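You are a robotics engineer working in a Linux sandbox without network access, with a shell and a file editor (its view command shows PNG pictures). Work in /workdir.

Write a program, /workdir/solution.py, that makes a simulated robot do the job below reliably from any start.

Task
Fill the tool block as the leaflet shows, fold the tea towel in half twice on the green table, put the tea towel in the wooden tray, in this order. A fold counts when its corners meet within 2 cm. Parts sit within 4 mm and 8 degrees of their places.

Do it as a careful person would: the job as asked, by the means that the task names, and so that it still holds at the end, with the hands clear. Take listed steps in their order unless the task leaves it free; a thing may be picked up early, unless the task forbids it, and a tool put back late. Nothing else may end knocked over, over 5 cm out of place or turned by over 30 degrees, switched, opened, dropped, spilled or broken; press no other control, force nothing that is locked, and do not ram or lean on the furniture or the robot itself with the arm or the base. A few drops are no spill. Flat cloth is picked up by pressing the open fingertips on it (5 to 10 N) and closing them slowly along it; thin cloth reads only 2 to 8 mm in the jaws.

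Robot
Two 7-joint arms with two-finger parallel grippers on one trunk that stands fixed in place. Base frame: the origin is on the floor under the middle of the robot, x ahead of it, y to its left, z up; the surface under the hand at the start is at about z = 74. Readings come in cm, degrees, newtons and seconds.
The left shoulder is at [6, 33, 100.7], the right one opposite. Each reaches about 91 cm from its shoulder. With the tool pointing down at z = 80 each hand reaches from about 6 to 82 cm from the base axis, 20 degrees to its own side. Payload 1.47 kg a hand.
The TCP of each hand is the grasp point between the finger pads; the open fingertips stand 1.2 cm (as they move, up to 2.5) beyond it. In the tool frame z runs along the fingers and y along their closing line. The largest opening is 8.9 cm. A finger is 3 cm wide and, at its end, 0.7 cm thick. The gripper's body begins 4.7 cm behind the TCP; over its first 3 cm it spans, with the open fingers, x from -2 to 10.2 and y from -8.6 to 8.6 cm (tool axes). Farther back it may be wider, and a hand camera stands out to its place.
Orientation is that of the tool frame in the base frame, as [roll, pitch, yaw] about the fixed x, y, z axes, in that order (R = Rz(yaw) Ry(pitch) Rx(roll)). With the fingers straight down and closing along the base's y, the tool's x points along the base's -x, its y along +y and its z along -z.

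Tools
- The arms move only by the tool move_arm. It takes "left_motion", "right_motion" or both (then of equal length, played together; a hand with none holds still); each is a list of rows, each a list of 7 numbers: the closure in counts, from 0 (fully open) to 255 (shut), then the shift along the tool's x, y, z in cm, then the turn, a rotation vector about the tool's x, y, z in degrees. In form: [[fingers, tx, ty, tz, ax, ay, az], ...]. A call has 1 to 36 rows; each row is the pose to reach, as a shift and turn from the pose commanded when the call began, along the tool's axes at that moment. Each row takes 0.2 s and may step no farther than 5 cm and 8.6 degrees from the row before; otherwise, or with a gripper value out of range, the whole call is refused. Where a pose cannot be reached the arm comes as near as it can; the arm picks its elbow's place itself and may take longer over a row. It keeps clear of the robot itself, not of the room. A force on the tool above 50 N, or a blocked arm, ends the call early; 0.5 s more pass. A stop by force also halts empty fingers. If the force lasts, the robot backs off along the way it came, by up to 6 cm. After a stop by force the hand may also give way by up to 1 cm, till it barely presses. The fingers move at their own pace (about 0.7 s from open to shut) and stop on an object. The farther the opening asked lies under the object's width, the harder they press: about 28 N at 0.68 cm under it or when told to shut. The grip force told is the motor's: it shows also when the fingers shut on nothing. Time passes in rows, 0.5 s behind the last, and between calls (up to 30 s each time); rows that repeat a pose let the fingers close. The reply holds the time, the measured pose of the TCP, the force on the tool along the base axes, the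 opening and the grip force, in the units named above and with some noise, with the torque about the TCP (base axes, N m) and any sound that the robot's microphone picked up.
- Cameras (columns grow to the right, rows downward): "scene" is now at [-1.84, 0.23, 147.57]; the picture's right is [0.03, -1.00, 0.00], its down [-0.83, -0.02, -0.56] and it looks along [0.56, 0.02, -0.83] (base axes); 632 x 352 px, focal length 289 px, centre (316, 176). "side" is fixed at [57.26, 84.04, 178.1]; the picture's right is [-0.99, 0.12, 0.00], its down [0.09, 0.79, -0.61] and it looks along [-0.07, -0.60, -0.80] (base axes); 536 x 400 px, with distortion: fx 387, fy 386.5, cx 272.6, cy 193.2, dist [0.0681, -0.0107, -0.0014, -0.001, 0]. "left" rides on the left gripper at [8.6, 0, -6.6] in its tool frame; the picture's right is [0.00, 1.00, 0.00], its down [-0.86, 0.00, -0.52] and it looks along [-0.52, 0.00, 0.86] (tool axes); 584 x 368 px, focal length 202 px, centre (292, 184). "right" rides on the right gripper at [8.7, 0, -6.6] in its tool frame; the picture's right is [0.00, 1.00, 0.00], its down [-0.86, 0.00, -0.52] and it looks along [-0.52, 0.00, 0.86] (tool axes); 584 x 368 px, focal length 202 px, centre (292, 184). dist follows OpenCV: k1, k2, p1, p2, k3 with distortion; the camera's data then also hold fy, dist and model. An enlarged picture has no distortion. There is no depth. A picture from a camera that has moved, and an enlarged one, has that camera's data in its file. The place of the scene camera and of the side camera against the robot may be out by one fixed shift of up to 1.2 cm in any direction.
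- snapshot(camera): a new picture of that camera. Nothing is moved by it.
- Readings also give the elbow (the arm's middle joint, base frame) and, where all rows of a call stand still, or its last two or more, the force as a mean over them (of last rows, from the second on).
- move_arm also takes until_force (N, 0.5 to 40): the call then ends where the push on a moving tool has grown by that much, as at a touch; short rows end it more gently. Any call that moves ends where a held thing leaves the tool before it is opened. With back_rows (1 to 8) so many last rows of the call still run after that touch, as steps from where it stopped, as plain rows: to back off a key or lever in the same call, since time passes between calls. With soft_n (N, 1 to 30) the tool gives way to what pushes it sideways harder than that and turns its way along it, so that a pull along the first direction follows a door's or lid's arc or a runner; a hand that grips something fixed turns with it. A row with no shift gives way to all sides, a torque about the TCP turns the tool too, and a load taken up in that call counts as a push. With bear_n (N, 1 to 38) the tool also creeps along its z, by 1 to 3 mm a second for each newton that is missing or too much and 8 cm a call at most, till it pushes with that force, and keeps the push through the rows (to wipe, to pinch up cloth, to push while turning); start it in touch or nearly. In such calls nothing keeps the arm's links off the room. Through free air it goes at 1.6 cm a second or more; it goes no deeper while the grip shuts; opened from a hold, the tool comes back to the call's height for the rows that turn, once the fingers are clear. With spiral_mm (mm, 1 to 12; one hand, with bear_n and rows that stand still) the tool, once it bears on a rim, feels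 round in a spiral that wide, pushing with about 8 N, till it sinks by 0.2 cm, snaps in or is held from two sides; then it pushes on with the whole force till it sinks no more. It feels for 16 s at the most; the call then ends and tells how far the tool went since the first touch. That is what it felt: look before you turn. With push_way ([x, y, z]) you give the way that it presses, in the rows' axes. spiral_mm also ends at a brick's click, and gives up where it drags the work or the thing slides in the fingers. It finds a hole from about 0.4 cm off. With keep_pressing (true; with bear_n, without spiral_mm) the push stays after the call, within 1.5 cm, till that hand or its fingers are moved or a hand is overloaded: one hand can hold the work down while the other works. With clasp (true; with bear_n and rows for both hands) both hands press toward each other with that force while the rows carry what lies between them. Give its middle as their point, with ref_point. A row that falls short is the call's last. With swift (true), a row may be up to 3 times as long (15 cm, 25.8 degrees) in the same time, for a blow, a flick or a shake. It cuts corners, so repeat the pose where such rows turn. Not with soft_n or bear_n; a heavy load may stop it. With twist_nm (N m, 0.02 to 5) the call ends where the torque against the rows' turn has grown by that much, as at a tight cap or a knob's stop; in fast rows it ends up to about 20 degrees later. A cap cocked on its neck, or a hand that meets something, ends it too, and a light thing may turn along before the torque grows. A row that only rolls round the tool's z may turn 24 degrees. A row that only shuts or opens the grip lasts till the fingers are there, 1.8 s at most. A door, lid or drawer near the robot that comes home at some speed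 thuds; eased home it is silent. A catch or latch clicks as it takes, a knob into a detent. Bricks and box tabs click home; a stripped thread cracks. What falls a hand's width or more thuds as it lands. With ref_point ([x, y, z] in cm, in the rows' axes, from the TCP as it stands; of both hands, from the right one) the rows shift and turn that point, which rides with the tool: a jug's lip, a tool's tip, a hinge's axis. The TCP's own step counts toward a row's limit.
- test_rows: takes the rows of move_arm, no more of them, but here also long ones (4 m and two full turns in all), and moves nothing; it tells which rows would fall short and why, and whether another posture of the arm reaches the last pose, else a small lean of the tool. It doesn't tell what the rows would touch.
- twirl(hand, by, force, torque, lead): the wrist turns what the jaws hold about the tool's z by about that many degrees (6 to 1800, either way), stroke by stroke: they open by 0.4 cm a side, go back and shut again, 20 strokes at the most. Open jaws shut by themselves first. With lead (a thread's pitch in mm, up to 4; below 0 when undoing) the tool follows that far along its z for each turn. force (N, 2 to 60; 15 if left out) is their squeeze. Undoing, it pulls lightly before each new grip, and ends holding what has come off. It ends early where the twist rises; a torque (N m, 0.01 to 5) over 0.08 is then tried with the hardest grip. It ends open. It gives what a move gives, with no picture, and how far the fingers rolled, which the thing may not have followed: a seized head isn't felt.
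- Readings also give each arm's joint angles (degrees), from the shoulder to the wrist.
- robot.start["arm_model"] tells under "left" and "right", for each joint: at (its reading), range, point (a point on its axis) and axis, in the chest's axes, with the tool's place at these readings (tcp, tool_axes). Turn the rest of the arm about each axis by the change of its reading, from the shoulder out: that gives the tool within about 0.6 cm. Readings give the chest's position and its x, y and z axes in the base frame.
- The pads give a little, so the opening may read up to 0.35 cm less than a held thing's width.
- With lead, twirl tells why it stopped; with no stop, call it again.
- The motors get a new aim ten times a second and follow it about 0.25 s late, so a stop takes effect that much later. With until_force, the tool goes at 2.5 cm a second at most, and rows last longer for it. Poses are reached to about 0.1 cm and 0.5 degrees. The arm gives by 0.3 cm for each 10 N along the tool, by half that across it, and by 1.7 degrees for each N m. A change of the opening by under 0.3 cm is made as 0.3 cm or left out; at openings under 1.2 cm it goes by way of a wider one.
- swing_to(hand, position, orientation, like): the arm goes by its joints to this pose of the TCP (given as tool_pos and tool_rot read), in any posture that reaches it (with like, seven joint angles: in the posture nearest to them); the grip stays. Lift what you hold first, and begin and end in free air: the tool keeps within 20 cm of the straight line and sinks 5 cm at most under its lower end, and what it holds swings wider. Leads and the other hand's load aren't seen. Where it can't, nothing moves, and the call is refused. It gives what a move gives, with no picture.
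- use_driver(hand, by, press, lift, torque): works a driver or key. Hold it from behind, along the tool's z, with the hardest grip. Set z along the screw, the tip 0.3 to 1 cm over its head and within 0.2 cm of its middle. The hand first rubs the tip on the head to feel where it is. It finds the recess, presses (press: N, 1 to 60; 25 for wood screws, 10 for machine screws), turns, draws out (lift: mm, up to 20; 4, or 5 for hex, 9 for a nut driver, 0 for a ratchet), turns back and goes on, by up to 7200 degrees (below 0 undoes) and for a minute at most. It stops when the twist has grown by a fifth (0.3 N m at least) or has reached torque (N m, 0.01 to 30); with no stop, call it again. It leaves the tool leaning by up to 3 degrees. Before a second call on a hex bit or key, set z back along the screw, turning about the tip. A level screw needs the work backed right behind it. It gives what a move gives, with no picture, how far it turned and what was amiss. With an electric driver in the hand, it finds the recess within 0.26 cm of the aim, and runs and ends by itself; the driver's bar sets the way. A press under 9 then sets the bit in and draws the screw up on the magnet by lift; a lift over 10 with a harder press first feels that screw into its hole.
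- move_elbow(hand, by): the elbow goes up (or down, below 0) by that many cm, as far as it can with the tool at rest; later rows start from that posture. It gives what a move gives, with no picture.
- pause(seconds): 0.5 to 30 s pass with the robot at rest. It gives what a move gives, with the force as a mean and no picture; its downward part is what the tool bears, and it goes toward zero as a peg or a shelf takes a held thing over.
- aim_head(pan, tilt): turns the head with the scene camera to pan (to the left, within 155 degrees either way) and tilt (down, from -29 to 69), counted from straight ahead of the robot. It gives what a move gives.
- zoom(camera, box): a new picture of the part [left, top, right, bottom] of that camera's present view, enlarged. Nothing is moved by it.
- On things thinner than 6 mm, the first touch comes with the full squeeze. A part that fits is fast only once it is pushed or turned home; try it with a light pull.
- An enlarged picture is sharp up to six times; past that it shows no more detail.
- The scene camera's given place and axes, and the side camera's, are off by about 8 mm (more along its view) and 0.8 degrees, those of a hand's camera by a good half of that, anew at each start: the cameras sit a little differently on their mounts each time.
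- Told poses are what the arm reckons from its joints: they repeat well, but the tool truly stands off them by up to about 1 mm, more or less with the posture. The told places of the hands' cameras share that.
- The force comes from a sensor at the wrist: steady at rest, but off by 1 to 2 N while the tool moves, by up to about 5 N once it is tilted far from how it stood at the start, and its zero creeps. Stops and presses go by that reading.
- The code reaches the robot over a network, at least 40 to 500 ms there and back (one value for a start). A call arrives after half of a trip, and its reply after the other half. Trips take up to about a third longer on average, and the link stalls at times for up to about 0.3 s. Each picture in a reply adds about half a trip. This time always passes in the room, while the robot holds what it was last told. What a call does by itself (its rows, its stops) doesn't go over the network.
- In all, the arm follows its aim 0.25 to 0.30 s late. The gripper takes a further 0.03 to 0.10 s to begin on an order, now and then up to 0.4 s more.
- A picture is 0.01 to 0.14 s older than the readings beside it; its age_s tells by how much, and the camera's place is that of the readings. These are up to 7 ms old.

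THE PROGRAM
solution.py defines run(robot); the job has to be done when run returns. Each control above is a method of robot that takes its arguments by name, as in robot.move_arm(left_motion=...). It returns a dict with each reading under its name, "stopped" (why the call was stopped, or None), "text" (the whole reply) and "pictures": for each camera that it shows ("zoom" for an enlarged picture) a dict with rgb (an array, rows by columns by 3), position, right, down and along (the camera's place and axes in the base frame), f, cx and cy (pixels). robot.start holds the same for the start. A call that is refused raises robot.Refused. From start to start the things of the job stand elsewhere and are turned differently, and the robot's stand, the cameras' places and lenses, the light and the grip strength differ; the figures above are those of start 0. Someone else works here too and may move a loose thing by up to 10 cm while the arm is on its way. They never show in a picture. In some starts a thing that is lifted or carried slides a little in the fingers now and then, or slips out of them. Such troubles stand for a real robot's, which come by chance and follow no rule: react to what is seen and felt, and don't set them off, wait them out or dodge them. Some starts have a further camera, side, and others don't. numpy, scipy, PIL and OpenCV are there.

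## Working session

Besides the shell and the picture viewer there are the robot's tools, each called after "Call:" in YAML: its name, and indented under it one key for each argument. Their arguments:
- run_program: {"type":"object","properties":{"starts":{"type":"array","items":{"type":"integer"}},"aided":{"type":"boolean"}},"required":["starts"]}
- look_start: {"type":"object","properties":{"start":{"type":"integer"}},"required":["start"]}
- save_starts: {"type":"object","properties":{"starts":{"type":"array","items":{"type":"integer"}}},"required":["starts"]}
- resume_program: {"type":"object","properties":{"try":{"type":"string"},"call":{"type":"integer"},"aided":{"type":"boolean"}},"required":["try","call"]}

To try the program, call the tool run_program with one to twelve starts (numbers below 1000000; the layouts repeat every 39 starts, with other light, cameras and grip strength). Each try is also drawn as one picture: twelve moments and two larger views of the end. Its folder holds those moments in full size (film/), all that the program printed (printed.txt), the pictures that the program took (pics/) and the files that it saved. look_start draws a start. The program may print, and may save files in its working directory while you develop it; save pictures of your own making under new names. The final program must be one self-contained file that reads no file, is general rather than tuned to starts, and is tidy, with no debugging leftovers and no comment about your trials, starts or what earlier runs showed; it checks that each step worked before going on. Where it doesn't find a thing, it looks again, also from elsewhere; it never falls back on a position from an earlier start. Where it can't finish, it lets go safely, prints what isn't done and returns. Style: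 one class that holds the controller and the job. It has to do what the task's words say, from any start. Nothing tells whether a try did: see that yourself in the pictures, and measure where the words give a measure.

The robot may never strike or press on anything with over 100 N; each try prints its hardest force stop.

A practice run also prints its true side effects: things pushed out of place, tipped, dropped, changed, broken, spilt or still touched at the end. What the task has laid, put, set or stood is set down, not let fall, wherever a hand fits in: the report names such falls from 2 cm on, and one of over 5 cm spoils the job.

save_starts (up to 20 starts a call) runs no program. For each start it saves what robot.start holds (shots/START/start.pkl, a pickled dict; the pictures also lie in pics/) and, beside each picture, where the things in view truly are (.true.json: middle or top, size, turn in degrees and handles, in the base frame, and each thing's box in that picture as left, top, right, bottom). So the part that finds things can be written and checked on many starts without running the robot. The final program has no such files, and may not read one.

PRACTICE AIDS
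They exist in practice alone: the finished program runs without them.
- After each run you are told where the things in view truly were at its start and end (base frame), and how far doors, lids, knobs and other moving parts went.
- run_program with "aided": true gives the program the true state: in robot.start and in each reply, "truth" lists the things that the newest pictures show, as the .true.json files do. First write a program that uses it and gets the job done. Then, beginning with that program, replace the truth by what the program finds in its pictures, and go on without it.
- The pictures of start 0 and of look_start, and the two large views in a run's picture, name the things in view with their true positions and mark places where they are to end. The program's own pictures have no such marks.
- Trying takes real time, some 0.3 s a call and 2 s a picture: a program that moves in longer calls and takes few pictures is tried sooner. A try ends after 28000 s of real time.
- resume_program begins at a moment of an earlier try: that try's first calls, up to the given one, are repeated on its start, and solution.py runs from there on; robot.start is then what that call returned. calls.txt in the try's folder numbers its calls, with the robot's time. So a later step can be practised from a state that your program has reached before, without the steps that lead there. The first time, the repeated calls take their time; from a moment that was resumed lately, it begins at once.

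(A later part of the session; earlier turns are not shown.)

```bash
cd /workdir; sed -n 1,380p src/e_job.py
```

```text
# -------------------------------------------------------------------------------------- the job

class Job:
    """The controller of both arms, what they have seen on the table, and the steps of the job.

    A step that finds that it didn't work raises RuntimeError; the job then looks and tries anew.
    """

    def __init__(self, robot):
        self.robot, self.reading = robot, robot.start
        self.arms = {hand: arm_chain(robot.start, hand) for hand in HANDS}
        self.opening = {hand: self.width(hand) for hand in HANDS}
        self.lens = {hand: (robot.start["pictures"][hand]["position"] - self.pose(hand)[0]) @ self.pose(hand)[1]
                     for hand in HANDS}
        self.mount = {hand: np.zeros(6) for hand in HANDS}
        self.balance = dict.fromkeys(HANDS)
        self.load = dict.fromkeys(HANDS)
        self.seen = {}
        self.seated, self.offered = set(), set()  # parts in their holes, and those that have been over them
        self.failures = Counter()
        self.viewpoints, self.leads = viewpoints(), []  # where to look from; the leads come first
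        self.unfound = set()
        self.hindered = set()
        self.troubles = (RuntimeError, robot.Refused, LookupError, ValueError, cv2.error)

    # ---------------------------------------------------------------------- readings and motion

    def pose(self, hand):
        axes = Rotation.from_euler("xyz", self.reading[f"{hand}_tool_rot"], degrees=True).as_matrix()
        return np.array(self.reading[f"{hand}_tool_pos"]), axes

    def joints(self, hand):
        return np.radians([self.reading[f"{hand}_joint angles"]])

    def width(self, hand):
        return self.reading[f"{hand}_width"]

    def send(self, paths, **options):
        """One call of move_arm, with a row for each pose of the hands' paths."""
        motions = {}
        for hand, path in paths.items():
            position, axes = self.pose(hand)
            openings = np.broadcast_to(self.opening[hand], len(path))
            motions[f"{hand}_motion"] = [
                [round(255 * (1 - min(opening / FULL_OPENING, 1))), *((p - position) @ axes).tolist(),
                 *np.degrees(turn_between(axes, r) @ axes).tolist()] for (p, r), opening in zip(path, openings)]
            self.opening[hand] = float(openings[-1])
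        self.reading = self.robot.move_arm(**motions, **options)
        self.check_loads()
        return self.reading["stopped"]

    def check_loads(self):
        """Notices by the opening when a load is gone, or has slid so far that it hangs by its cap or stem."""
        for hand, load in self.load.items():
            if load and self.width(hand) < 0.25:
                self.load[hand] = None
                self.lose(load.colour, self.pose(hand)[0])
                raise RuntimeError(f"the {NAMES[load.colour]} slipped out of the fingers")
            if load and not load.hangs and self.width(hand) < load.gripped - 0.17:
                load.foot, load.hangs = load.foot - KIND[load.colour].slide * load.axis, True
                raise RuntimeError(f"the {NAMES[load.colour]} has slid far in the fingers")

    def move(self, hand, poses, step=4.0, **options):
        """Goes through the poses in straight lines; gives the reason if it was stopped."""
        path = [self.pose(hand)]
        for pose in poses:
            if norm(pose[0] - path[-1][0]) > 0.02 or norm(turn_between(path[-1][1], pose[1])) > 0.002:
                path += between(path[-1], pose, step, 6.5) + [pose]
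        for first in range(1, len(path), 22):
            rows = path[first:first + 22]
            if self.send({hand: rows + rows[-1:]}, **options):
                return self.reading["stopped"]
        return None

    def glide(self, ways, step, **options):
        """Takes the hands through their poses together without a halt; gives the reason if it was stopped."""
        paths = {hand: [self.pose(hand)] for hand in ways}
        for poses in zip(*ways.values()):
            count = max(len(between(paths[hand][-1], pose, step, 6.5)) for hand, pose in zip(ways, poses))
            for hand, pose in zip(ways, poses):
                paths[hand] += between(paths[hand][-1], pose, step, 6.5, count)
        for first in range(1, max(map(len, paths.values())), 35):
            rows = {hand: path[first:first + 35] for hand, path in paths.items()}
            if self.send({hand: path + path[-1:] for hand, path in rows.items()}, **options):
                return self.reading["stopped"]
        return None

    def go(self, hand, poses, step=4.0, **options):
        """A move that has to get there."""
        stopped = self.move(hand, poses, step, **options)
        position, axes = self.pose(hand)
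        if stopped or norm(position - poses[-1][0]) > 0.7 or norm(turn_between(axes, poses[-1][1])) > 0.05:
            if not options:
                self.hindered.add(hand)
            raise RuntimeError(f"the {hand} hand didn't get through ({stopped or 'it fell short'})")

    def set_opening(self, hand, opening):
        if abs(opening - self.opening[hand]) > 0.01:
            self.opening[hand] = opening
            self.send({hand: [self.pose(hand)]})

    def obstacles(self, hand, without=()):
        """What this hand has to keep clear of."""
        bodies = [solid((60, 0, TABLE - 20), np.eye(3), (200, 200, 20), -0.3)]
        if "near edge" in self.seen:
            bodies.append(solid((self.where("near edge") + TABLE_SIZE[0] + 20, 0, 120), np.eye(3), (20, 200, 80)))
        if "right edge" in self.seen:
            bodies.append(solid((60, self.where("right edge") - 20, 120), np.eye(3), (200, 20, 80), 1.0))
        for name, size, margin in (("block", BLOCK_SIZE, 0.0), ("tray", TRAY_SIZE, 1.0)):
            if name in self.seen and name not in without:
                pose = self.where(name)
                bodies.append(solid(place(pose, Z * size[2] / 2), turn(Z, pose[2]), size / 2, margin))
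        if "leaflet" in self.seen:
            pose, (depth, width, height) = self.where("leaflet"), LEAFLET_SIZE
            for side in (-1, 1):
                axes = turn(Z, pose[2]) @ turn(Y, -side * np.degrees(np.arctan2(depth / 2, height)))
                half = (0.1, width / 2 + 0.7, np.hypot(depth / 2, height) / 2)
                bodies.append(solid(place(pose, (side * depth / 4, 0, height / 2)), axes, half, 0.7))
        for colour in KIND.keys() - set(without):
            if colour in self.seated:
                bodies += part_solids(colour, self.seat(colour), turn(Z, self.where("block")[2]))
            elif colour in self.seen:
                foot, axis = self.where(colour)
                bodies += part_solids(colour, foot, frame_along(axis), 0.1)
        if "other arm" in without:
            return bodies
        other = OTHER[hand]
        position, axes = self.pose(other)
        bodies.append(solid(position + axes @ (3, 0, -8), axes, (8, 8.6, 10.5), 2.0))
        links = link_points(self.arms[other], self.joints(other))[0]
        return bodies + [solid(point, np.eye(3), (0, 0, 0), LINK_RADIUS + 2) for point in links[2:]]

    def path_is_safe(self, hand, path, bodies):
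        """Whether the arm's links stay clear along a joint path, or at least come little nearer."""
        links = link_points(self.arms[hand], path)
        needed = min(LINK_RADIUS, clearance(links[:1], bodies, LINK_RADIUS) - 0.3)
        return clearance(links, bodies, LINK_RADIUS) >= needed

    def good_postures(self, hand, poses, bodies):
        """Joint angles at the first pose from which the arm can follow the others, best first."""
        arm = self.arms[hand]

        def merit(path):
            return ease(arm, path) - 2 * abs(path[0] - self.joints(hand)).max()

        for path in sorted(postures(arm, poses), key=merit, reverse=True):
            if clearance(link_points(arm, path), bodies, LINK_RADIUS + 1) > LINK_RADIUS + 0.7:
                yield path[0]

    def can_follow(self, hand, poses, without=()):
        bodies = self.obstacles(hand, [*without, "other arm"])
        return next(self.good_postures(hand, poses, bodies), None) is not None

    def route_to(self, hand, goal, then, bodies):
        """A clear route to the goal that lets the arm go on through then, and the ease of it all."""
        start = self.pose(hand)
        for route in islice(free_routes(start, goal, self.width(hand), bodies, self.load[hand]), 6):
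            for path in follow(self.arms[hand], self.joints(hand), [start, *route]):
                for onward in follow(self.arms[hand], path[-1:], [goal, *then]):
                    if self.path_is_safe(hand, np.vstack([path, onward]), bodies):
                        return route, ease(self.arms[hand], onward)
        return None, -np.inf

    def travel(self, hand, goal, then=(), watch=None):
        """Takes the hand to the goal through free air, in a posture that can go on through then.

        watch is called while the hand is still well short of the goal.
        """
        bodies = self.obstacles(hand)
        route, merit = self.route_to(hand, goal, then, bodies)
        if route and merit < 45 and not self.load[hand]:
            best = max((ease(self.arms[hand], path) for path in postures(self.arms[hand], [goal, *then])), default=0)
            wanting = merit < best - 15
        else:
            wanting = route is None
        if wanting or hand in self.hindered:
            self.hindered.discard(hand)
            self.change_posture(hand, goal, then, bodies)
            route = self.route_to(hand, goal, then, bodies)[0]
        if route is None:
            self.back_off(hand)
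            raise RuntimeError(f"the {hand} hand has no clear way")
        step = 3.0 if self.load[hand] else 4.5
        if watch:
            first, route = split_route([self.pose(hand), *route], 15)
            self.go(hand, first, step)
            watch()
        self.go(hand, route, step)

    def back_off(self, hand):
        """Draws a hand that is down among the things gently back along its fingers."""
        position, axes = self.pose(hand)
        if position[2] < TABLE + 20:
            self.move(hand, [(position - 4 * axes[:, 2] + Z, axes)], 0.5, until_force=6)

    def change_posture(self, hand, goal, then, bodies):
        """Brings the arm, high above the table, into a posture that suits the goal, if need be by way of a plain one."""
        start = self.pose(hand)
        for spot in (perch(start), shifted(start, max(TABLE + 24 - start[0][2], 0) * Z)):
            route = self.route_to(hand, spot, (), bodies)[0]
            if route:
                self.go(hand, route, 4.5)
                if not self.swing_for(hand, goal, then, bodies):
                    self.swing_for(hand, (np.array([46, 20 * self.arms[hand].side, TABLE + 30]), DOWN), (), bodies)
                    self.swing_for(hand, goal, then, bodies)
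                return

    def swing_for(self, hand, goal, then, bodies):
        """Swings the arm to a perch from which it can go to the goal and on; tells whether it found a safe way."""
        arm, width, load = self.arms[hand], self.width(hand), self.load[hand]
        for shift in ((0, 0, 0), (3, 12 * arm.side, 0), (9, 0, -5)):
            rest = shifted(perch(goal), shift)
            for route in islice(free_routes(rest, goal, width, bodies, load), 3):
                for posture in self.good_postures(hand, [rest, *route, *then], bodies):
                    line = np.linspace(self.joints(hand)[0], posture, 25)
                    poses = list(zip(*forward(arm, line)[:2]))
                    if self.path_is_safe(hand, line, bodies) and hand_clearance(poses, width, bodies, load) > 2:
                        self.swing(hand, rest, posture)
                        return True
        return False

    def swing(self, hand, pose, posture):
        angles = Rotation.from_matrix(pose[1]).as_euler("xyz", degrees=True)
        self.reading = self.robot.swing_to(hand=hand, position=pose[0].tolist(), orientation=angles.tolist(),
                                           like=np.degrees(posture).tolist())
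        if self.reading["stopped"]:
            raise RuntimeError(f"the {hand} arm was stopped in its swing ({self.reading['stopped']})")

    def park(self, hand):
        side = self.arms[hand].side
        spot = np.array([34.0, 48.0 if side > 0 else -36.0, TABLE + 30])
        if norm(self.pose(hand)[0] - spot) > 1:
            self.travel(hand, (spot, hand_axes(30 * side)))

    # ----------------------------------------------------------------------------------- looking

    def eye(self, hand):
        position, axes = self.pose(hand)
        return position + axes @ self.lens[hand]

    def calibrate(self, hand):
        """Finds how the hand's camera really sits, from the open fingers in its picture."""
        self.set_opening(hand, FULL_OPENING)
        for box in ([117, 130, 467, 350], [92, 110, 492, 362], [0, 0, 584, 368]):
            raw = self.robot.zoom(camera=hand, box=box)["pictures"]["zoom"]
            pic = develop(raw, self.eye(hand), np.zeros(6), self.balance[hand])
            mount = fit_mount(pic, self.pose(hand), self.width(hand))
            if mount is not None:
                self.mount[hand] = mount
                return True
        return False

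    def picture(self, hand, raw=None):
        """A picture of the hand's camera, with the robot and the leaflet marked as not free."""
        raw = raw or self.robot.snapshot(camera=hand)["pictures"][hand]
        pic = develop(raw, self.eye(hand), self.mount[hand], self.balance[hand])
        self.balance[hand] = pic.balance
        for seen_hand in HANDS:
            position, axes = self.pose(seen_hand)
            pieces = hand_pieces(round(self.width(seen_hand), 1))
            for piece in pieces[:-3] if seen_hand == hand else pieces:
                pic.free *= 1 - silhouette(pic, position + piece @ axes.T, 0.1 if seen_hand == hand else 1.0)
        links = link_points(self.arms[OTHER[hand]], self.joints(OTHER[hand]))[0]
        for ends in zip(links, links[1:]):
            pic.free *= 1 - silhouette(pic, np.array(ends), LINK_RADIUS)
        return pic

    def where(self, name):
        return self.seen[name].place

    def seat(self, colour):
        """Where the part's foot stands when it is home in its hole."""
        return place(self.where("block"), HOLES[colour] - KIND[colour].hole_depth * Z)

    def remember(self, name, found, doubt, moved=False):
        """Keeps a sighting, unless an earlier one, still believed, was much surer."""
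        if found is not None and (moved or name not in self.seen or doubt < 1.3 * self.seen[name].doubt):
            self.seen[name] = Record(place=found, doubt=doubt)

    def lose(self, name, spot):
        """Notes that a thing has to be looked for, first from around this spot."""
        if name in self.seen:
            self.seen[name].doubt = np.inf
        hand = "left" if spot[1] > -8 else "right"
        outward = heading(spot - self.arms[hand].points[0])
        for back, height, aside in ((3, 21, 0), (3, 17, 55), (3, 17, -55), (14, 20, 0), (-9, 20, 0), (4, 19, 160)):
            x, y = spot[:2] - back * turn(Z, outward)[:2, 0]
            self.leads.append((hand, x, y, height, outward + aside * self.arms[hand].side))

    def without_parts(self, pic, hand):
        """The picture with the seated parts and the hand's load marked as not free."""
        clouds = [part_points(colour, self.seat(colour), Z) for colour in self.seated]
        if self.load[hand]:
            (position, axes), load = self.pose(hand), self.load[hand]
            clouds.append(position + part_points(load.colour, load.foot, load.axis) @ axes.T)
        return covered(pic, clouds, 0.1)

    def note_block(self, pic, hand):
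        """Finds the block where it was, else anywhere in the picture; tells whether it did."""
        pose, moved = None, False
        if "block" in self.seen:
            pose = fit_block(self.without_parts(pic, hand), self.where("block"))
        if pose is None:
            pose = search_block(pic, partial(self.before_leaflet, pic))
            pose = None if pose is None else fit_block(pic, pose)
            moved = pose is not None and "block" in self.seen and norm((pose - self.where("block"))[:2]) > 2
        if pose is None:
            return False
        self.remember("block", pose, max(norm(place(pose, Z) - pic.origin), 28), moved)
        return True

    def before_leaflet(self, pic, points):
        """Which points on the table the leaflet doesn't hide in this picture."""
        points = np.asarray(points)[..., :2]
        if "leaflet" not in self.seen or not points.size:
            return np.ones(points.shape[:-1], bool)
        pose = self.where("leaflet")
        hidden = silhouette(pic, place(pose, leaflet_points()), 0.5).astype(np.float32)
        pixels = project(pic, np.concatenate([points, np.full_like(points[..., :1], TABLE + 2)], axis=-1))
        return (sample(hidden, pixels) < 0.5) | ((points - pose[:2]) @ turn(Z, pose[2])[:2, 0] < -LEAFLET_SIZE[0] / 2)

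    def open_table(self, points, margin=0.5, things=("block", "tray", "leaflet", "towel")):
        """Which points lie on the table, clear of these things."""
        points = np.asarray(points)
        good = np.ones(points.shape[:-1], bool)
        for axis, name in enumerate(("near edge", "right edge")):
            if name in self.seen:
                good &= abs(points[..., axis] - self.where(name) - TABLE_SIZE[axis] / 2) < TABLE_SIZE[axis] / 2 - margin + 2
        sizes = {"block": BLOCK_SIZE, "tray": TRAY_SIZE, "leaflet": LEAFLET_SIZE, "towel": TOWEL_SIZE}
        for name in self.seen.keys() & things:
            good &= ~within_footprint(self.where(name)[:3], sizes[name], points, margin)
        return good

    def note_edges(self, pic, doubt):
        """Notes the table's edges; green that begins well inside a known edge begins behind something."""
        for name, edge in zip(("near edge", "right edge"), find_table(pic)):
            if edge is not None and (name not in self.seen or edge < self.where(name) + self.seen[name].doubt):
                self.remember(name, edge, doubt)

    def note_furniture(self, pic, hand):
        self.note_edges(pic, 0.3)
        if "near edge" in self.seen:
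            pose, score = find_leaflet(pic, self.where("near edge"))
            self.remember("leaflet", pose, 1.5 / max(score, 0.01) ** 3, score > 0.65)
        self.note_block(pic, hand)
        self.note_tray(pic)
        self.remember("towel", *find_towel(pic, lambda points: self.before_leaflet(pic, points)
                                           & self.open_table(points, 0, ("block", "leaflet"))))

    def note_tray(self, pic):
        """Finds the tray where it was, or else where it has been moved to."""
        rough = search_tray(pic, self.where("block") if "block" in self.seen else None)
        pose, score = fit_tray(pic, self.where("tray"), 0) if "tray" in self.seen else (None, 0)
        moved = False
        if rough is not None or pose is not None:
            other, other_score = fit_tray(pic, pose, 12) if rough is None else fit_tray(pic, rough, 2)
            if other_score > max(1.3 * score + 0.06, 0.22):
                pose, score, moved = other, other_score, True
        if score > 0.22:
            self.remember("tray", pose, norm(place(pose, Z) - pic.origin) / score, moved)

    def loose_parts(self):
        return [colour for colour in KIND if colour not in self.seated
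                and all(not load or load.colour != colour for load in self.load.values())]

    def note_parts(self, pic, expected=None):
        """Takes over what the picture shows of the loose parts; tells whether it found the expected one.

        Once a part has given trouble, it may also lie on the towel or, if it is a vial, on its side.
        """
        loose = self.loose_parts()
        strays = {colour for colour in loose if self.failures[colour]}

        def allowed(points):
            things = ["block", "tray", "leaflet"] + ([] if strays else ["towel"])
            return self.open_table(points, -0.3, things) & self.before_leaflet(pic, points)

        ground = sum(colour_map(pic, name) for name in ("green", "paper", "stripe")[:3 if strays else 1])
```

```bash
cd /workdir; sed -n 380,726p src/e_job.py
```

```text
        ground = sum(colour_map(pic, name) for name in ("green", "paper", "stripe")[:3 if strays else 1])
        found = find_vials(pic, allowed, ground, bool(strays & VIALS.keys())) if VIALS.keys() & loose else {}
        found.update({colour: find_tool(pic, colour, allowed) for colour in TOOLS.keys() & loose})
        if expected and not found.get(expected):
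            found[expected] = find_again(pic, expected, *self.where(expected))
        for colour in loose:
            if colour in self.seen and shows_bare_table(pic, colour, *self.where(colour)):
                if not found.get(colour):
                    self.lose(colour, self.where(colour)[0])
                del self.seen[colour]
            if found.get(colour):
                self.remember(colour, found[colour], max(norm(found[colour][0] - pic.origin), 25), colour == expected)
            elif colour in self.offered & self.missing():
                home = find_again(pic, colour, self.seat(colour), Z)
                if home and norm(home[0] - self.seat(colour)) < 0.5:
                    self.seated.add(colour)
        return bool(found.get(expected))

    def missing(self):
        wanted = ["near edge", "right edge", "leaflet", "block", "tray", "towel", *self.loose_parts()]
        return {name for name in wanted if name not in self.seen or self.seen[name].doubt == np.inf}

    def look_from(self, hand, x, y, height, yaw):
        """A picture from this viewpoint, or from as near it as the hand can get."""
        if abs(self.pose(OTHER[hand])[0][1] - y) < 36:
            self.park(OTHER[hand])
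        self.rise(hand)
        spot, bodies = np.array([x, y, TABLE + height]), self.obstacles(hand)
        inward = unit((np.array([35, 10 * self.arms[hand].side, 0]) - spot) * (X + Y))
        goals = ((spot + back * inward + back * Z / 2, hand_axes(yaw)) for back in range(0, 25, 4))
        goal = next((goal for goal in goals if hand_clearance([goal], 3.0, bodies, self.load[hand]) > 1.5
                     and self.can_follow(hand, [goal])), None)
        if goal is None:
            raise RuntimeError(f"the {hand} hand has no room there")
        self.set_opening(hand, 0.0)
        self.travel(hand, goal)
        return self.picture(hand)

    def survey(self, least=0):
        """Looks from one place after another, so many at the least, till what went missing is found."""
        for count in range(len(self.leads) + len(VIEWPOINTS)):
            if count >= least and self.missing() <= self.unfound:
                break
            if count == 6:
                self.failures.update(self.missing())
            hand, *view = self.leads.pop(0) if self.leads else next(self.viewpoints)
            try:
                pic = self.look_from(hand, *view)
            except self.troubles as trouble:
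                print(f"Leaving out a viewpoint: {trouble}.")
                continue
            self.note_furniture(pic, hand)
            self.note_parts(pic)
        self.leads, self.unfound = [], self.missing()

    # ------------------------------------------------------------------------- planning for parts

    def ways_to_hole(self, load):
        """Ways to seat the load: the hand's poses above the hole, at home, drawn back and off."""
        if not load.can_stand:
            return
        kind, row = KIND[load.colour], wrap(self.where("block")[2] - 90, 180)
        bodies = self.obstacles("left", [load.colour, "other arm"])
        for aside in (0, 180) if load.colour in FLAT_HEADS else (0, -10, 10, -20, 20, 180):
            home = pose_for(load, self.seat(load.colour), hand_axes(row + aside, load.lean))
            way = [shifted(home, (kind.hole_depth + 4.5) * Z), home, shifted(home, -6 * home[1][:, 2])]
            if (hand_clearance(way[:2], load.width, bodies) > 0.05
                    and hand_clearance(way[1:], load.width + kind.release, bodies) > -0.1):
                yield way + [(way[-1][0] - 4 * X + 3 * Z, hand_axes(row + aside, min(load.lean, 10)))]

    def free_spots(self, origin, bodies):
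        """Roomy spots on the table within the left hand's easy reach, those near the origin first."""
        spots = np.c_[GRID[::8, ::8].reshape(-1, 2), np.full(GRID[::8, ::8].size // 2, TABLE)]
        reach = np.linalg.norm((spots - self.arms["left"].points[0])[:, :2], axis=1)
        way = np.linalg.norm((spots - origin)[:, :2], axis=1)
        room = np.min([distance_to(body, spots + 2 * Z) for body in bodies], axis=0)
        good = self.open_table(spots, 3.5) & (reach > 28) & (reach < 69) & (spots[:, 1] > -10) & (way > 4) & (room > 3.5)
        return spots[good][np.argsort((way - 4 * np.minimum(room, 7))[good])][:60:3]

    def ways_aside(self, hand, load, origin):
        """Ways to set the load down where it is taken more easily; a vial upright, if this grasp allows it."""
        def upright(next_load):
            return [[]] if next_load.can_stand else []

        kind, bodies = KIND[load.colour], self.obstacles(hand, [load.colour, "other arm"])[1:]
        for spot in self.free_spots(origin, bodies):
            if kind is VIAL and load.can_stand:
                outward = heading(spot - self.arms[hand].points[0])
                choices = [(spot, Z, [hand_axes(outward + aside, load.lean) for aside in (0, -30, 30, -70, 70)])]
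            else:
                turns = [turn(Z, yaw) for yaw in ((90,) if kind is TOOL else (90, 180, -120))]
                choices = [(spot + kind.radius * Z - 0.4 * kind.length * t @ X, t @ X, [t @ load.level]) for t in turns]
            for foot, axis, turns in choices:
                onward = upright if kind is VIAL and not load.can_stand else self.ways_to_hole
                if (not self.open_table([foot, foot + kind.length * axis], 1.5).all()
                        or next(self.takings("left", load.colour, foot, axis, onward), None) is None):
                    continue
                for axes in turns:
                    home = pose_for(load, foot, axes)
                    way = [shifted(home, 3 * Z), home, shifted(home, kind.hover * Z)]
                    if hand_clearance(way, load.width + 1.5, bodies) > 0.6:
                        yield way

    def takings(self, hand, colour, foot, axis, ways):
        """Grasps of a part, roomiest first, each with the poses that go on through one of ways(load)."""
        bodies, shoulder = self.obstacles(hand, [colour, "other arm"])[1:], self.arms[hand].points[0]
        grasps, onward = [], {}
        for yaw, lean in grasp_angles(colour, axis, heading(foot - shoulder)):
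            pose = grasp_pose(colour, foot, axis, yaw, lean)
            if norm(pose[0] - 24.7 * pose[1][:, 2] - shoulder) < 72:
                grasps.append((yaw, lean, pose, load_of(colour, pose, foot, axis)))
        for spare, needed in ((1.9, 0.7), (1.3, 0.3), (0.8, 0.0)):
            for yaw, lean, pose, load in grasps:
                hover, hold = hover_pose(colour, pose), (lean, *load.axis.round(1))
                if onward.get(hold) == [] or hand_clearance([hover, pose], load.width + spare, bodies) < needed:
                    continue
                if hold not in onward:
                    onward[hold] = list(islice(ways(load), 3))
                for way in onward[hold]:
                    yield Record(hand=hand, colour=colour, yaw=yaw, lean=lean, opening=load.width + spare, load=load,
                                 poses=[hover, pose, shifted(pose, LIFT * Z)], way=way)

    def plan(self, colour, aside=False):
        """A way to take the part and seat it, or else to set it aside; after failures, another one."""
        foot, axis = self.where(colour)
        hands = sorted(HANDS, key=lambda hand: norm(foot - self.arms[hand].points[0]) - 12 * (hand == "left"))
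        skip = 3 * (self.failures[colour] // 3 % 3)
        for hand in hands if aside else ["left"]:
            bodies = self.obstacles(hand, [colour, "other arm"])
            ways = partial(self.ways_aside, hand, origin=foot) if aside else self.ways_to_hole
            for plan in islice(self.takings(hand, colour, foot, axis, ways), skip, 60):
                if not self.can_follow(hand, plan.poses + plan.way, [colour]):
                    continue
                for route in islice(free_routes(plan.poses[-1], plan.way[0], plan.load.width, bodies, plan.load), 2):
                    if self.can_follow(hand, plan.poses + route + plan.way, [colour]):
                        plan.poses, plan.aside = plan.poses + route + plan.way, aside
                        return plan
        return None

    def next_plan(self):
        """The plan for the next part, or for one that stands in its way."""
        known = [colour for colour in self.loose_parts() if colour not in self.missing()]
        due = [colour for colour in known if colour in TOOLS or self.seated >= TOOLS.keys()]
        due.sort(key=lambda colour: norm(self.where(colour)[0] - self.seat("yellow")) + 100 * (self.failures[colour] // 2))
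        near = [colour for colour in known if colour not in due
                and any(norm(self.where(colour)[0] - self.where(other)[0]) < 12 for other in due)]
        for aside, colours in ((False, due), (True, due + near)):
            for colour in colours:
                plan = self.plan(colour, aside)
                if plan:
                    return plan
        for colour in due:
            self.failures[colour] += 1
            self.lose(colour, self.where(colour)[0])
        raise RuntimeError("no part that is due can be taken" if due else "no part that is due is in sight")

    # -------------------------------------------------------------------------- filling the block

    def make_room(self, hand, poses):
        """Parks the other hand if it is anywhere near these poses."""
        other = self.pose(OTHER[hand])[0]
        if min(norm((pose[0] - other)[:2]) for pose in dense([self.pose(hand), *poses], 5, 180)) < 42:
            self.park(OTHER[hand])

    def rise(self, hand):
        """Lifts a hand that is down at the table straight up."""
        if self.pose(hand)[0][2] < TABLE + 5:
            self.move(hand, [shifted(self.pose(hand), 4 * Z)], 1.0, until_force=8)

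    def pick(self, plan):
        """Takes the part and lifts it; where it turns out to lie otherwise, it leaves it for a new plan."""
        hand, colour, kind = plan.hand, plan.colour, KIND[plan.colour]
        planned_axis = self.where(colour)[1]
        self.make_room(hand, plan.poses)
        self.rise(hand)
        self.set_opening(hand, min(plan.opening, self.opening[hand]))
        self.travel(hand, plan.poses[0], plan.poses[1:])
        self.set_opening(hand, plan.opening)
        if not self.note_parts(self.picture(hand), colour):
            if colour in self.seen:
                self.lose(colour, plan.poses[1][0])
            raise RuntimeError(f"the {NAMES[colour]} isn't where it was seen")
        foot, axis = self.where(colour)
        yaw = plan.yaw + (wrap(heading(axis) - heading(planned_axis)) if axis[2] < 0.7 else 0)
        grasp = grasp_pose(colour, foot, axis, yaw, plan.lean)
        hover = hover_pose(colour, grasp)
        if (norm(grasp[0] - plan.poses[1][0]) > 1.5 or axis @ planned_axis < 0.99
                or hand_clearance([hover, grasp], plan.opening, self.obstacles(hand, [colour])[1:]) < 0):
            return
        self.go(hand, [hover])
        self.go(hand, [shifted(grasp, 0.6 * Z * (kind is TOOL))], 0.5, until_force=4)
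        if kind is TOOL:
            self.move(hand, [shifted(grasp, -0.9 * Z)], 0.15, until_force=4)
            self.move(hand, [shifted(self.pose(hand), kind.gap * Z)])
        self.set_opening(hand, plan.load.width + 0.4)
        self.set_opening(hand, 0.0)
        if abs(self.width(hand) - plan.load.width) > 0.35:
            self.set_opening(hand, plan.opening)
            self.lose(colour, foot)
            raise RuntimeError(f"the fingers didn't close on the {NAMES[colour]}")
        del self.seen[colour]
        self.load[hand] = Record(**vars(load_of(colour, self.pose(hand), foot, axis)),
                                 gripped=self.width(hand), hangs=False, aside=plan.aside, tries=0)
        self.go(hand, [shifted(self.pose(hand), LIFT * Z)], 1.0)
        self.measure_load(self.picture(hand), hand)

    def measure_load(self, pic, hand):
        """Looks whether the part sits in the fingers as it was taken, and notes where it has slid to."""
        (position, axes), load = self.pose(hand), self.load[hand]
        foot, axis = position + axes @ load.foot, axes @ load.axis
        clouds = [part_points(colour, self.seat(colour), Z) for colour in self.seated]
        pic = covered(pic, [c[(c - pic.origin) @ pic.axes[2] < (foot - pic.origin) @ pic.axes[2]] for c in clouds], 0.4)
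        near, _, near_share = fit_part(pic, load.colour, foot, axis, axes, (0.15, 0.05, 0.15, 0.01), (0.15, 0.08))
        far, _, far_share = max((fit_part(pic, load.colour, foot - slide * axis, axis, axes, (0.4, 0.1, 0.5, 0.01))
                                 for slide in (0, 0.7, 1.3)), key=lambda fit: fit[2])
        if far_share > max(0.48, near_share + 0.2):
            load.foot = load.foot + (far - foot) @ axes
        elif near_share > 0.28 and norm(near - foot) < 0.35:
            load.foot = load.foot + (near - foot) @ axes * (0.8 if load.colour in TOOLS else 0.4)

    def watch_block(self, hand):
        before = self.where("block")
        self.note_block(self.picture(hand), hand)
        if np.ptp([place(pose, box_corners(BLOCK_SIZE)) for pose in (before, self.where("block"))], axis=0).max() > 1.2:
            raise RuntimeError("the block has been moved")

    def insert(self, hand, way):
        """Carries the load over its hole, aims it by sight, sets it in and lets go."""
        load = self.load[hand]
        colour, kind = load.colour, KIND[load.colour]
        aside = heading(way[1][1] @ Y) - 90 - self.where("block")[2]
        self.make_room(hand, way)
        self.travel(hand, way[0], way[1:], partial(self.watch_block, hand))
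        self.offered.add(colour)
        for look in range(4):
            pic = self.picture(hand)
            if not look:
                self.measure_load(pic, hand)
            if not self.note_block(pic, hand) and not look:
                self.lose("block", self.where("block")[:3])
                self.back_off(hand)
                raise RuntimeError("the block isn't in sight")
            home = pose_for(load, self.seat(colour), hand_axes(self.where("block")[2] + aside, load.lean))
            above = shifted(home, (kind.hole_depth + 0.7) * Z)
            miss = above[0] - self.pose(hand)[0]
            if norm(miss[:2]) > 2:
                return
            if self.move(hand, [shifted(above, max(-miss[2], 0) * Z), above], 1.0, until_force=5) or norm(miss) < 0.25:
                break
        if not self.set_in(hand, home):
            load.tries += 1
            self.move(hand, [shifted(above, 3 * Z)], 0.5, until_force=15)
            raise RuntimeError(f"the {NAMES[colour]} didn't go into its hole")
        self.let_go(hand, load.width + kind.release)
        self.seated.add(colour)
        self.move(hand, [shifted(self.pose(hand), -6 * home[1][:, 2])], 1.5)

    def set_in(self, hand, home):
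        """Lowers the load into its hole, feeling round for it on the rim; tells whether it stands on the hole's floor."""
        def height():
            return self.pose(hand)[0][2] - home[0][2]

        rim = KIND[self.load[hand].colour].hole_depth
        push = {"bear_n": 8, "push_way": (-Z @ self.pose(hand)[1]).tolist()}
        for _ in range(3):
            if not self.move(hand, [shifted(self.pose(hand), -(height() + 0.7) * Z)], 0.3, until_force=5):
                return False
            if height() < 0.6:
                return True
            before = height()
            self.send({hand: [self.pose(hand)] * 8}, **push)
            if height() > rim - 0.35:
                self.send({hand: [self.pose(hand)] * 3}, spiral_mm=6, **push)
            if height() > before - 0.15:
                break
        return height() < 0.9

    def let_go(self, hand, opening):
        self.load[hand] = None
        self.set_opening(hand, opening)

    def set_aside(self, hand, way):
        self.make_room(hand, way)
        self.travel(hand, way[0], way[1:])
        self.measure_load(self.picture(hand), hand)
        self.set_down(hand, 4.5)

    def set_down(self, hand, depth):
        """Lowers the load till it touches, by so much at most, lets go and lifts the hand."""
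        load = self.load[hand]
        self.move(hand, [shifted(self.pose(hand), -depth * Z)], 0.3, until_force=4)
        position, axes = self.pose(hand)
        self.let_go(hand, load.width + 1.5)
        self.remember(load.colour, (position + axes @ load.foot, axes @ load.axis), 40, True)
        self.go(hand, [shifted((position, axes), KIND[load.colour].hover * Z)], 1.5)

    def deliver(self, hand):
        """Seats the load; where that can't be done from this grasp, sets it down for another."""
        def feasible(ways):
            return next((way for way in islice(ways, 12) if self.can_follow(hand, way)), None)

        load, (position, axes) = self.load[hand], self.pose(hand)
        foot = position + axes @ load.foot
        if load.hangs and foot[2] < TABLE + 3:
            self.set_down(hand, 3.5)
            return
        way = None if load.aside or load.hangs or load.tries > 1 else feasible(self.ways_to_hole(load))
        if way:
            self.insert(hand, way)
            return
        way = feasible(self.ways_aside(hand, load, foot))
        if way is None:
            load.tries = 0
            raise RuntimeError(f"there is no free spot for the {NAMES[load.colour]}")
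        self.set_aside(hand, way)

    def block_is_full(self):
        """Looks over the block; a part that doesn't show in its hole but on the table is due again."""
        x, y, yaw = self.where("block")[:3]
        pic = self.look_from("left", x - 4, y, 27, wrap(yaw - 90, 180))
        self.note_block(pic, "left")
        doubtful = {colour for colour in KIND if not shows_part(pic, colour, self.seat(colour), Z)}
        self.seated -= doubtful
        self.note_parts(pic)
        self.seated |= doubtful - self.seen.keys()
        return not self.loose_parts()

    def fill_block(self):
        setbacks = 0
        for _ in range(150):
            hand, colour = next((hand for hand in HANDS if self.load[hand]), None), None
            try:
                if not hand or "block" in self.missing():
                    self.survey()
                if "block" in self.missing():
                    raise RuntimeError("the block isn't in sight")
                if hand and self.load[hand]:
                    colour = self.load[hand].colour
                    self.deliver(hand)
                elif self.loose_parts():
                    plan = self.next_plan()
                    colour = plan.colour
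                    self.pick(plan)
                elif self.block_is_full():
                    return
            except self.troubles as trouble:
                print(f"Trying again: {trouble}.")
```

```bash
cd /workdir; cat dev/tw.sh; sh dev/tw.sh 049 2>&1 | head -120
```

```text
#!/bin/bash
for d in runs/$1_*; do echo "== ${d#*start}"; grep -vE "drawn|folds 0|END|left the tool|swing|hover| load|let go|block True|\] pick|seated|SLID|mounts|survey" $d/log.txt | head -${2:-14} | sed -E 's/ +/ /g; s/\[ /[/g; s/ \]/]/g;s/([ (\[-])0\./\1./g; s/\[[0-9]+ p[0-9]+ t[0-9]+\] //; s/towel folds/F/; s/sides \[[^]]*\]//; s/ err \[[^]]*\]//; s/ miss//; s/ tray off/ off/' | awk '/pinch/{printf "%s |", $0; next}{print}' | cut -c1-150; done
== 15601
pinch [] [.24, .28] |F 1  [.3 .6 .8] [. -.2 .6]
pinch [.15] [.72] |F 2  [.2 .5 .2] [-.5 -.5 .3] [-.4 .5 1.3] MAX 1.45 off [4. -27.6]
F 2  [.5 -.1 .2] [-.6 .4 .3] [.4 .6 1.3] MAX 1.49 off [-.7 -21.9]
pinch [.03] [1.32] |F 2  [.85 .27 .2] [.71 -.62 .3] [1.86 -.4 .9] MAX 2.10 off [.6 -.4]
== 15604
pinch [] [.25, .28] |F 1  [-.1 .6 .4] [-.1 -.1 .2]
pinch [.36] [.76] |F 2  [. .5 .2] [-.2 -.7 .3] [-.2 .2 1.2] MAX 1.27 off [-4.5 -27.]
F 2  [.6 .2 .2] [-.6 .1 .3] [.2 .4 1.2] MAX 1.28 off [-1.2 -22.]
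pinch [.2] [.64] |F 2  [.08 .6 .2] [.02 -.63 .3] [.6 .24 .9] MAX 1.24 off [.5 -.1]
== 15621
pinch [] [.25, .25] |F 1  [.2 .4 .2] [-.3 -.2 .6]
pinch [.2] [.73] |F 2  [.3 .4 .2] [-.1 -.1 .3] [.2 .7 1.2] MAX 1.40 off [19.9 -23.3]
F 2  [.4 -.3 .2] [-.2 .1 .3] [.7 -.1 1.2] MAX 1.39 off [-.6 -22.7]
pinch [.1] [.95] |F 2  [.27 .42 .2] [.01 -.2 .3] [-.5 1.47 .9] MAX 1.85 off [-.4 .2]
== 15649
pinch [] [.24, .24] |F 1  [.2 .6 .7] [-.2 -.2 .3]
pinch [-.08, .65] [.68] |F 2  [.1 .5 .2] [-.5 -.4 .3] [-.5 .5 1.3] MAX 1.48 off [13.1 -27.3]
F 2  [.5 .1 .2] [-.6 .3 .3] [.3 .7 1.3] MAX 1.51 off [-.6 -21.5]
pinch [.11] [1.4] |F 2  [.73 .42 .2] [1.11 -.5 .2] [1.06 .86 1.] MAX 1.69 off [1. -.6]
== 15650
pinch [] [.24, .29] |F 1  [.2 .7 .6] [.1 -.2 .4]
pinch [.33] [.6] |F 2  [.2 .6 .2] [.6 -1.9 .] [. -1.1 .9] MAX 2.54 off [-2.4 -26.7]
F 2  [.6 .1 .2] [-1.5 -1.2 .] [-1.1 -.4 .7] MAX 2.48 off [-3.1 -20.4]
 [54] truth moved wooden tray [45.1, -39.1, 75.4] -> [44.6, -37.2, 75.4] -68.0 0
pinch [.34] [.24] |!! Trying again: the lower layers stayed on the table.
F 2  [.7 . .2] [-1.7 -1. .] [.1 -1. 1.1] MAX 2.61 off [-3.5 -19.8]
F 2  [.7 .1 .2] [-1.5 -1.4 .] [. -1. .8] MAX 2.67 off [-3.6 -19.9]
 [81] truth moved wooden tray [44.6, -37.2, 75.4] -> [43.8, -35.0, 75.4] -68.0 0
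 [87] truth moved wooden tray [43.8, -34.9, 75.4] -> [41.8, -30.8, 75.4] -68.0 0
pinch [.6, .65, .7] [3.29] |F None 
== 15658
pinch [] [.24, .24] |F 1  [.2 .6 .7] [.1 -.2 .2]
pinch [.44] [.68] |F 2  [.2 .6 .2] [-.2 -4.2 .] [-.4 -.9 1.2] MAX 4.82 off [1.3 -26.8]
!! Trying again: the towel lies askew.
F 2  [.2 .6 .2] [-.2 -4.2 .] [-.4 -.9 1.2] MAX 4.82 off [1.3 -26.8]
!! Trying again: the towel lies askew.
F 2  [.2 .6 .2] [-.2 -4.2 .] [-.4 -.9 1.2] MAX 4.82 off [1.3 -26.8]
F 2  [.6 .1 .2] [-3.8 -1.7 .] [-1.1 . 1.] MAX 4.76 off [-1.2 -21.8]
pinch [.37] [1.48] |F 2  [2.31 .03 .1] [2.71 -4.8 .] [1.56 -.37 .6] MAX 5.52 off [-.3 -.2]
== 15669
pinch [] [.24, .24] |F 1  [.2 .6 .7] [-.2 -.3 .4]
pinch [-.02, 1.0, .38] [.76] |F 2  [.1 .5 .2] [-.2 -.5 .4] [-.1 .4 1.4] MAX 1.46 off [10.4 -24.6]
F 2  [.5 -.1 .2] [-.5 .2 .3] [.5 .2 1.4] MAX 1.50 off [-.3 -21.7]
pinch [-.33, -.15] [1.12] |!! Trying again: the right hand has no clear way.
!! Trying again: the right hand has no clear way.
F 2  [.18 .61 .2] [.11 -.3 .3] [-.13 1. 1.] MAX 1.49 off [.2 1.]
== 15675
pinch [] [.27, .23] |F 1  [.2 .5 .7] [-.3 -.2 .6]
pinch [.38] [.74] |F 2  [.1 .4 .2] [-.3 -.8 .4] [-.1 .2 1.2] MAX 1.30 off [19.8 -26.8]
F 2  [.4 -.3 .2] [-.7 .4 .3] [.2 .1 1.2] MAX 1.31 off [-.7 -21.7]
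pinch [-.4, -.09] [1.25] |F 2  [.27 .49 .2] [. -.73 .3] [.87 .25 .9] MAX 1.44 off [. -.1]
```

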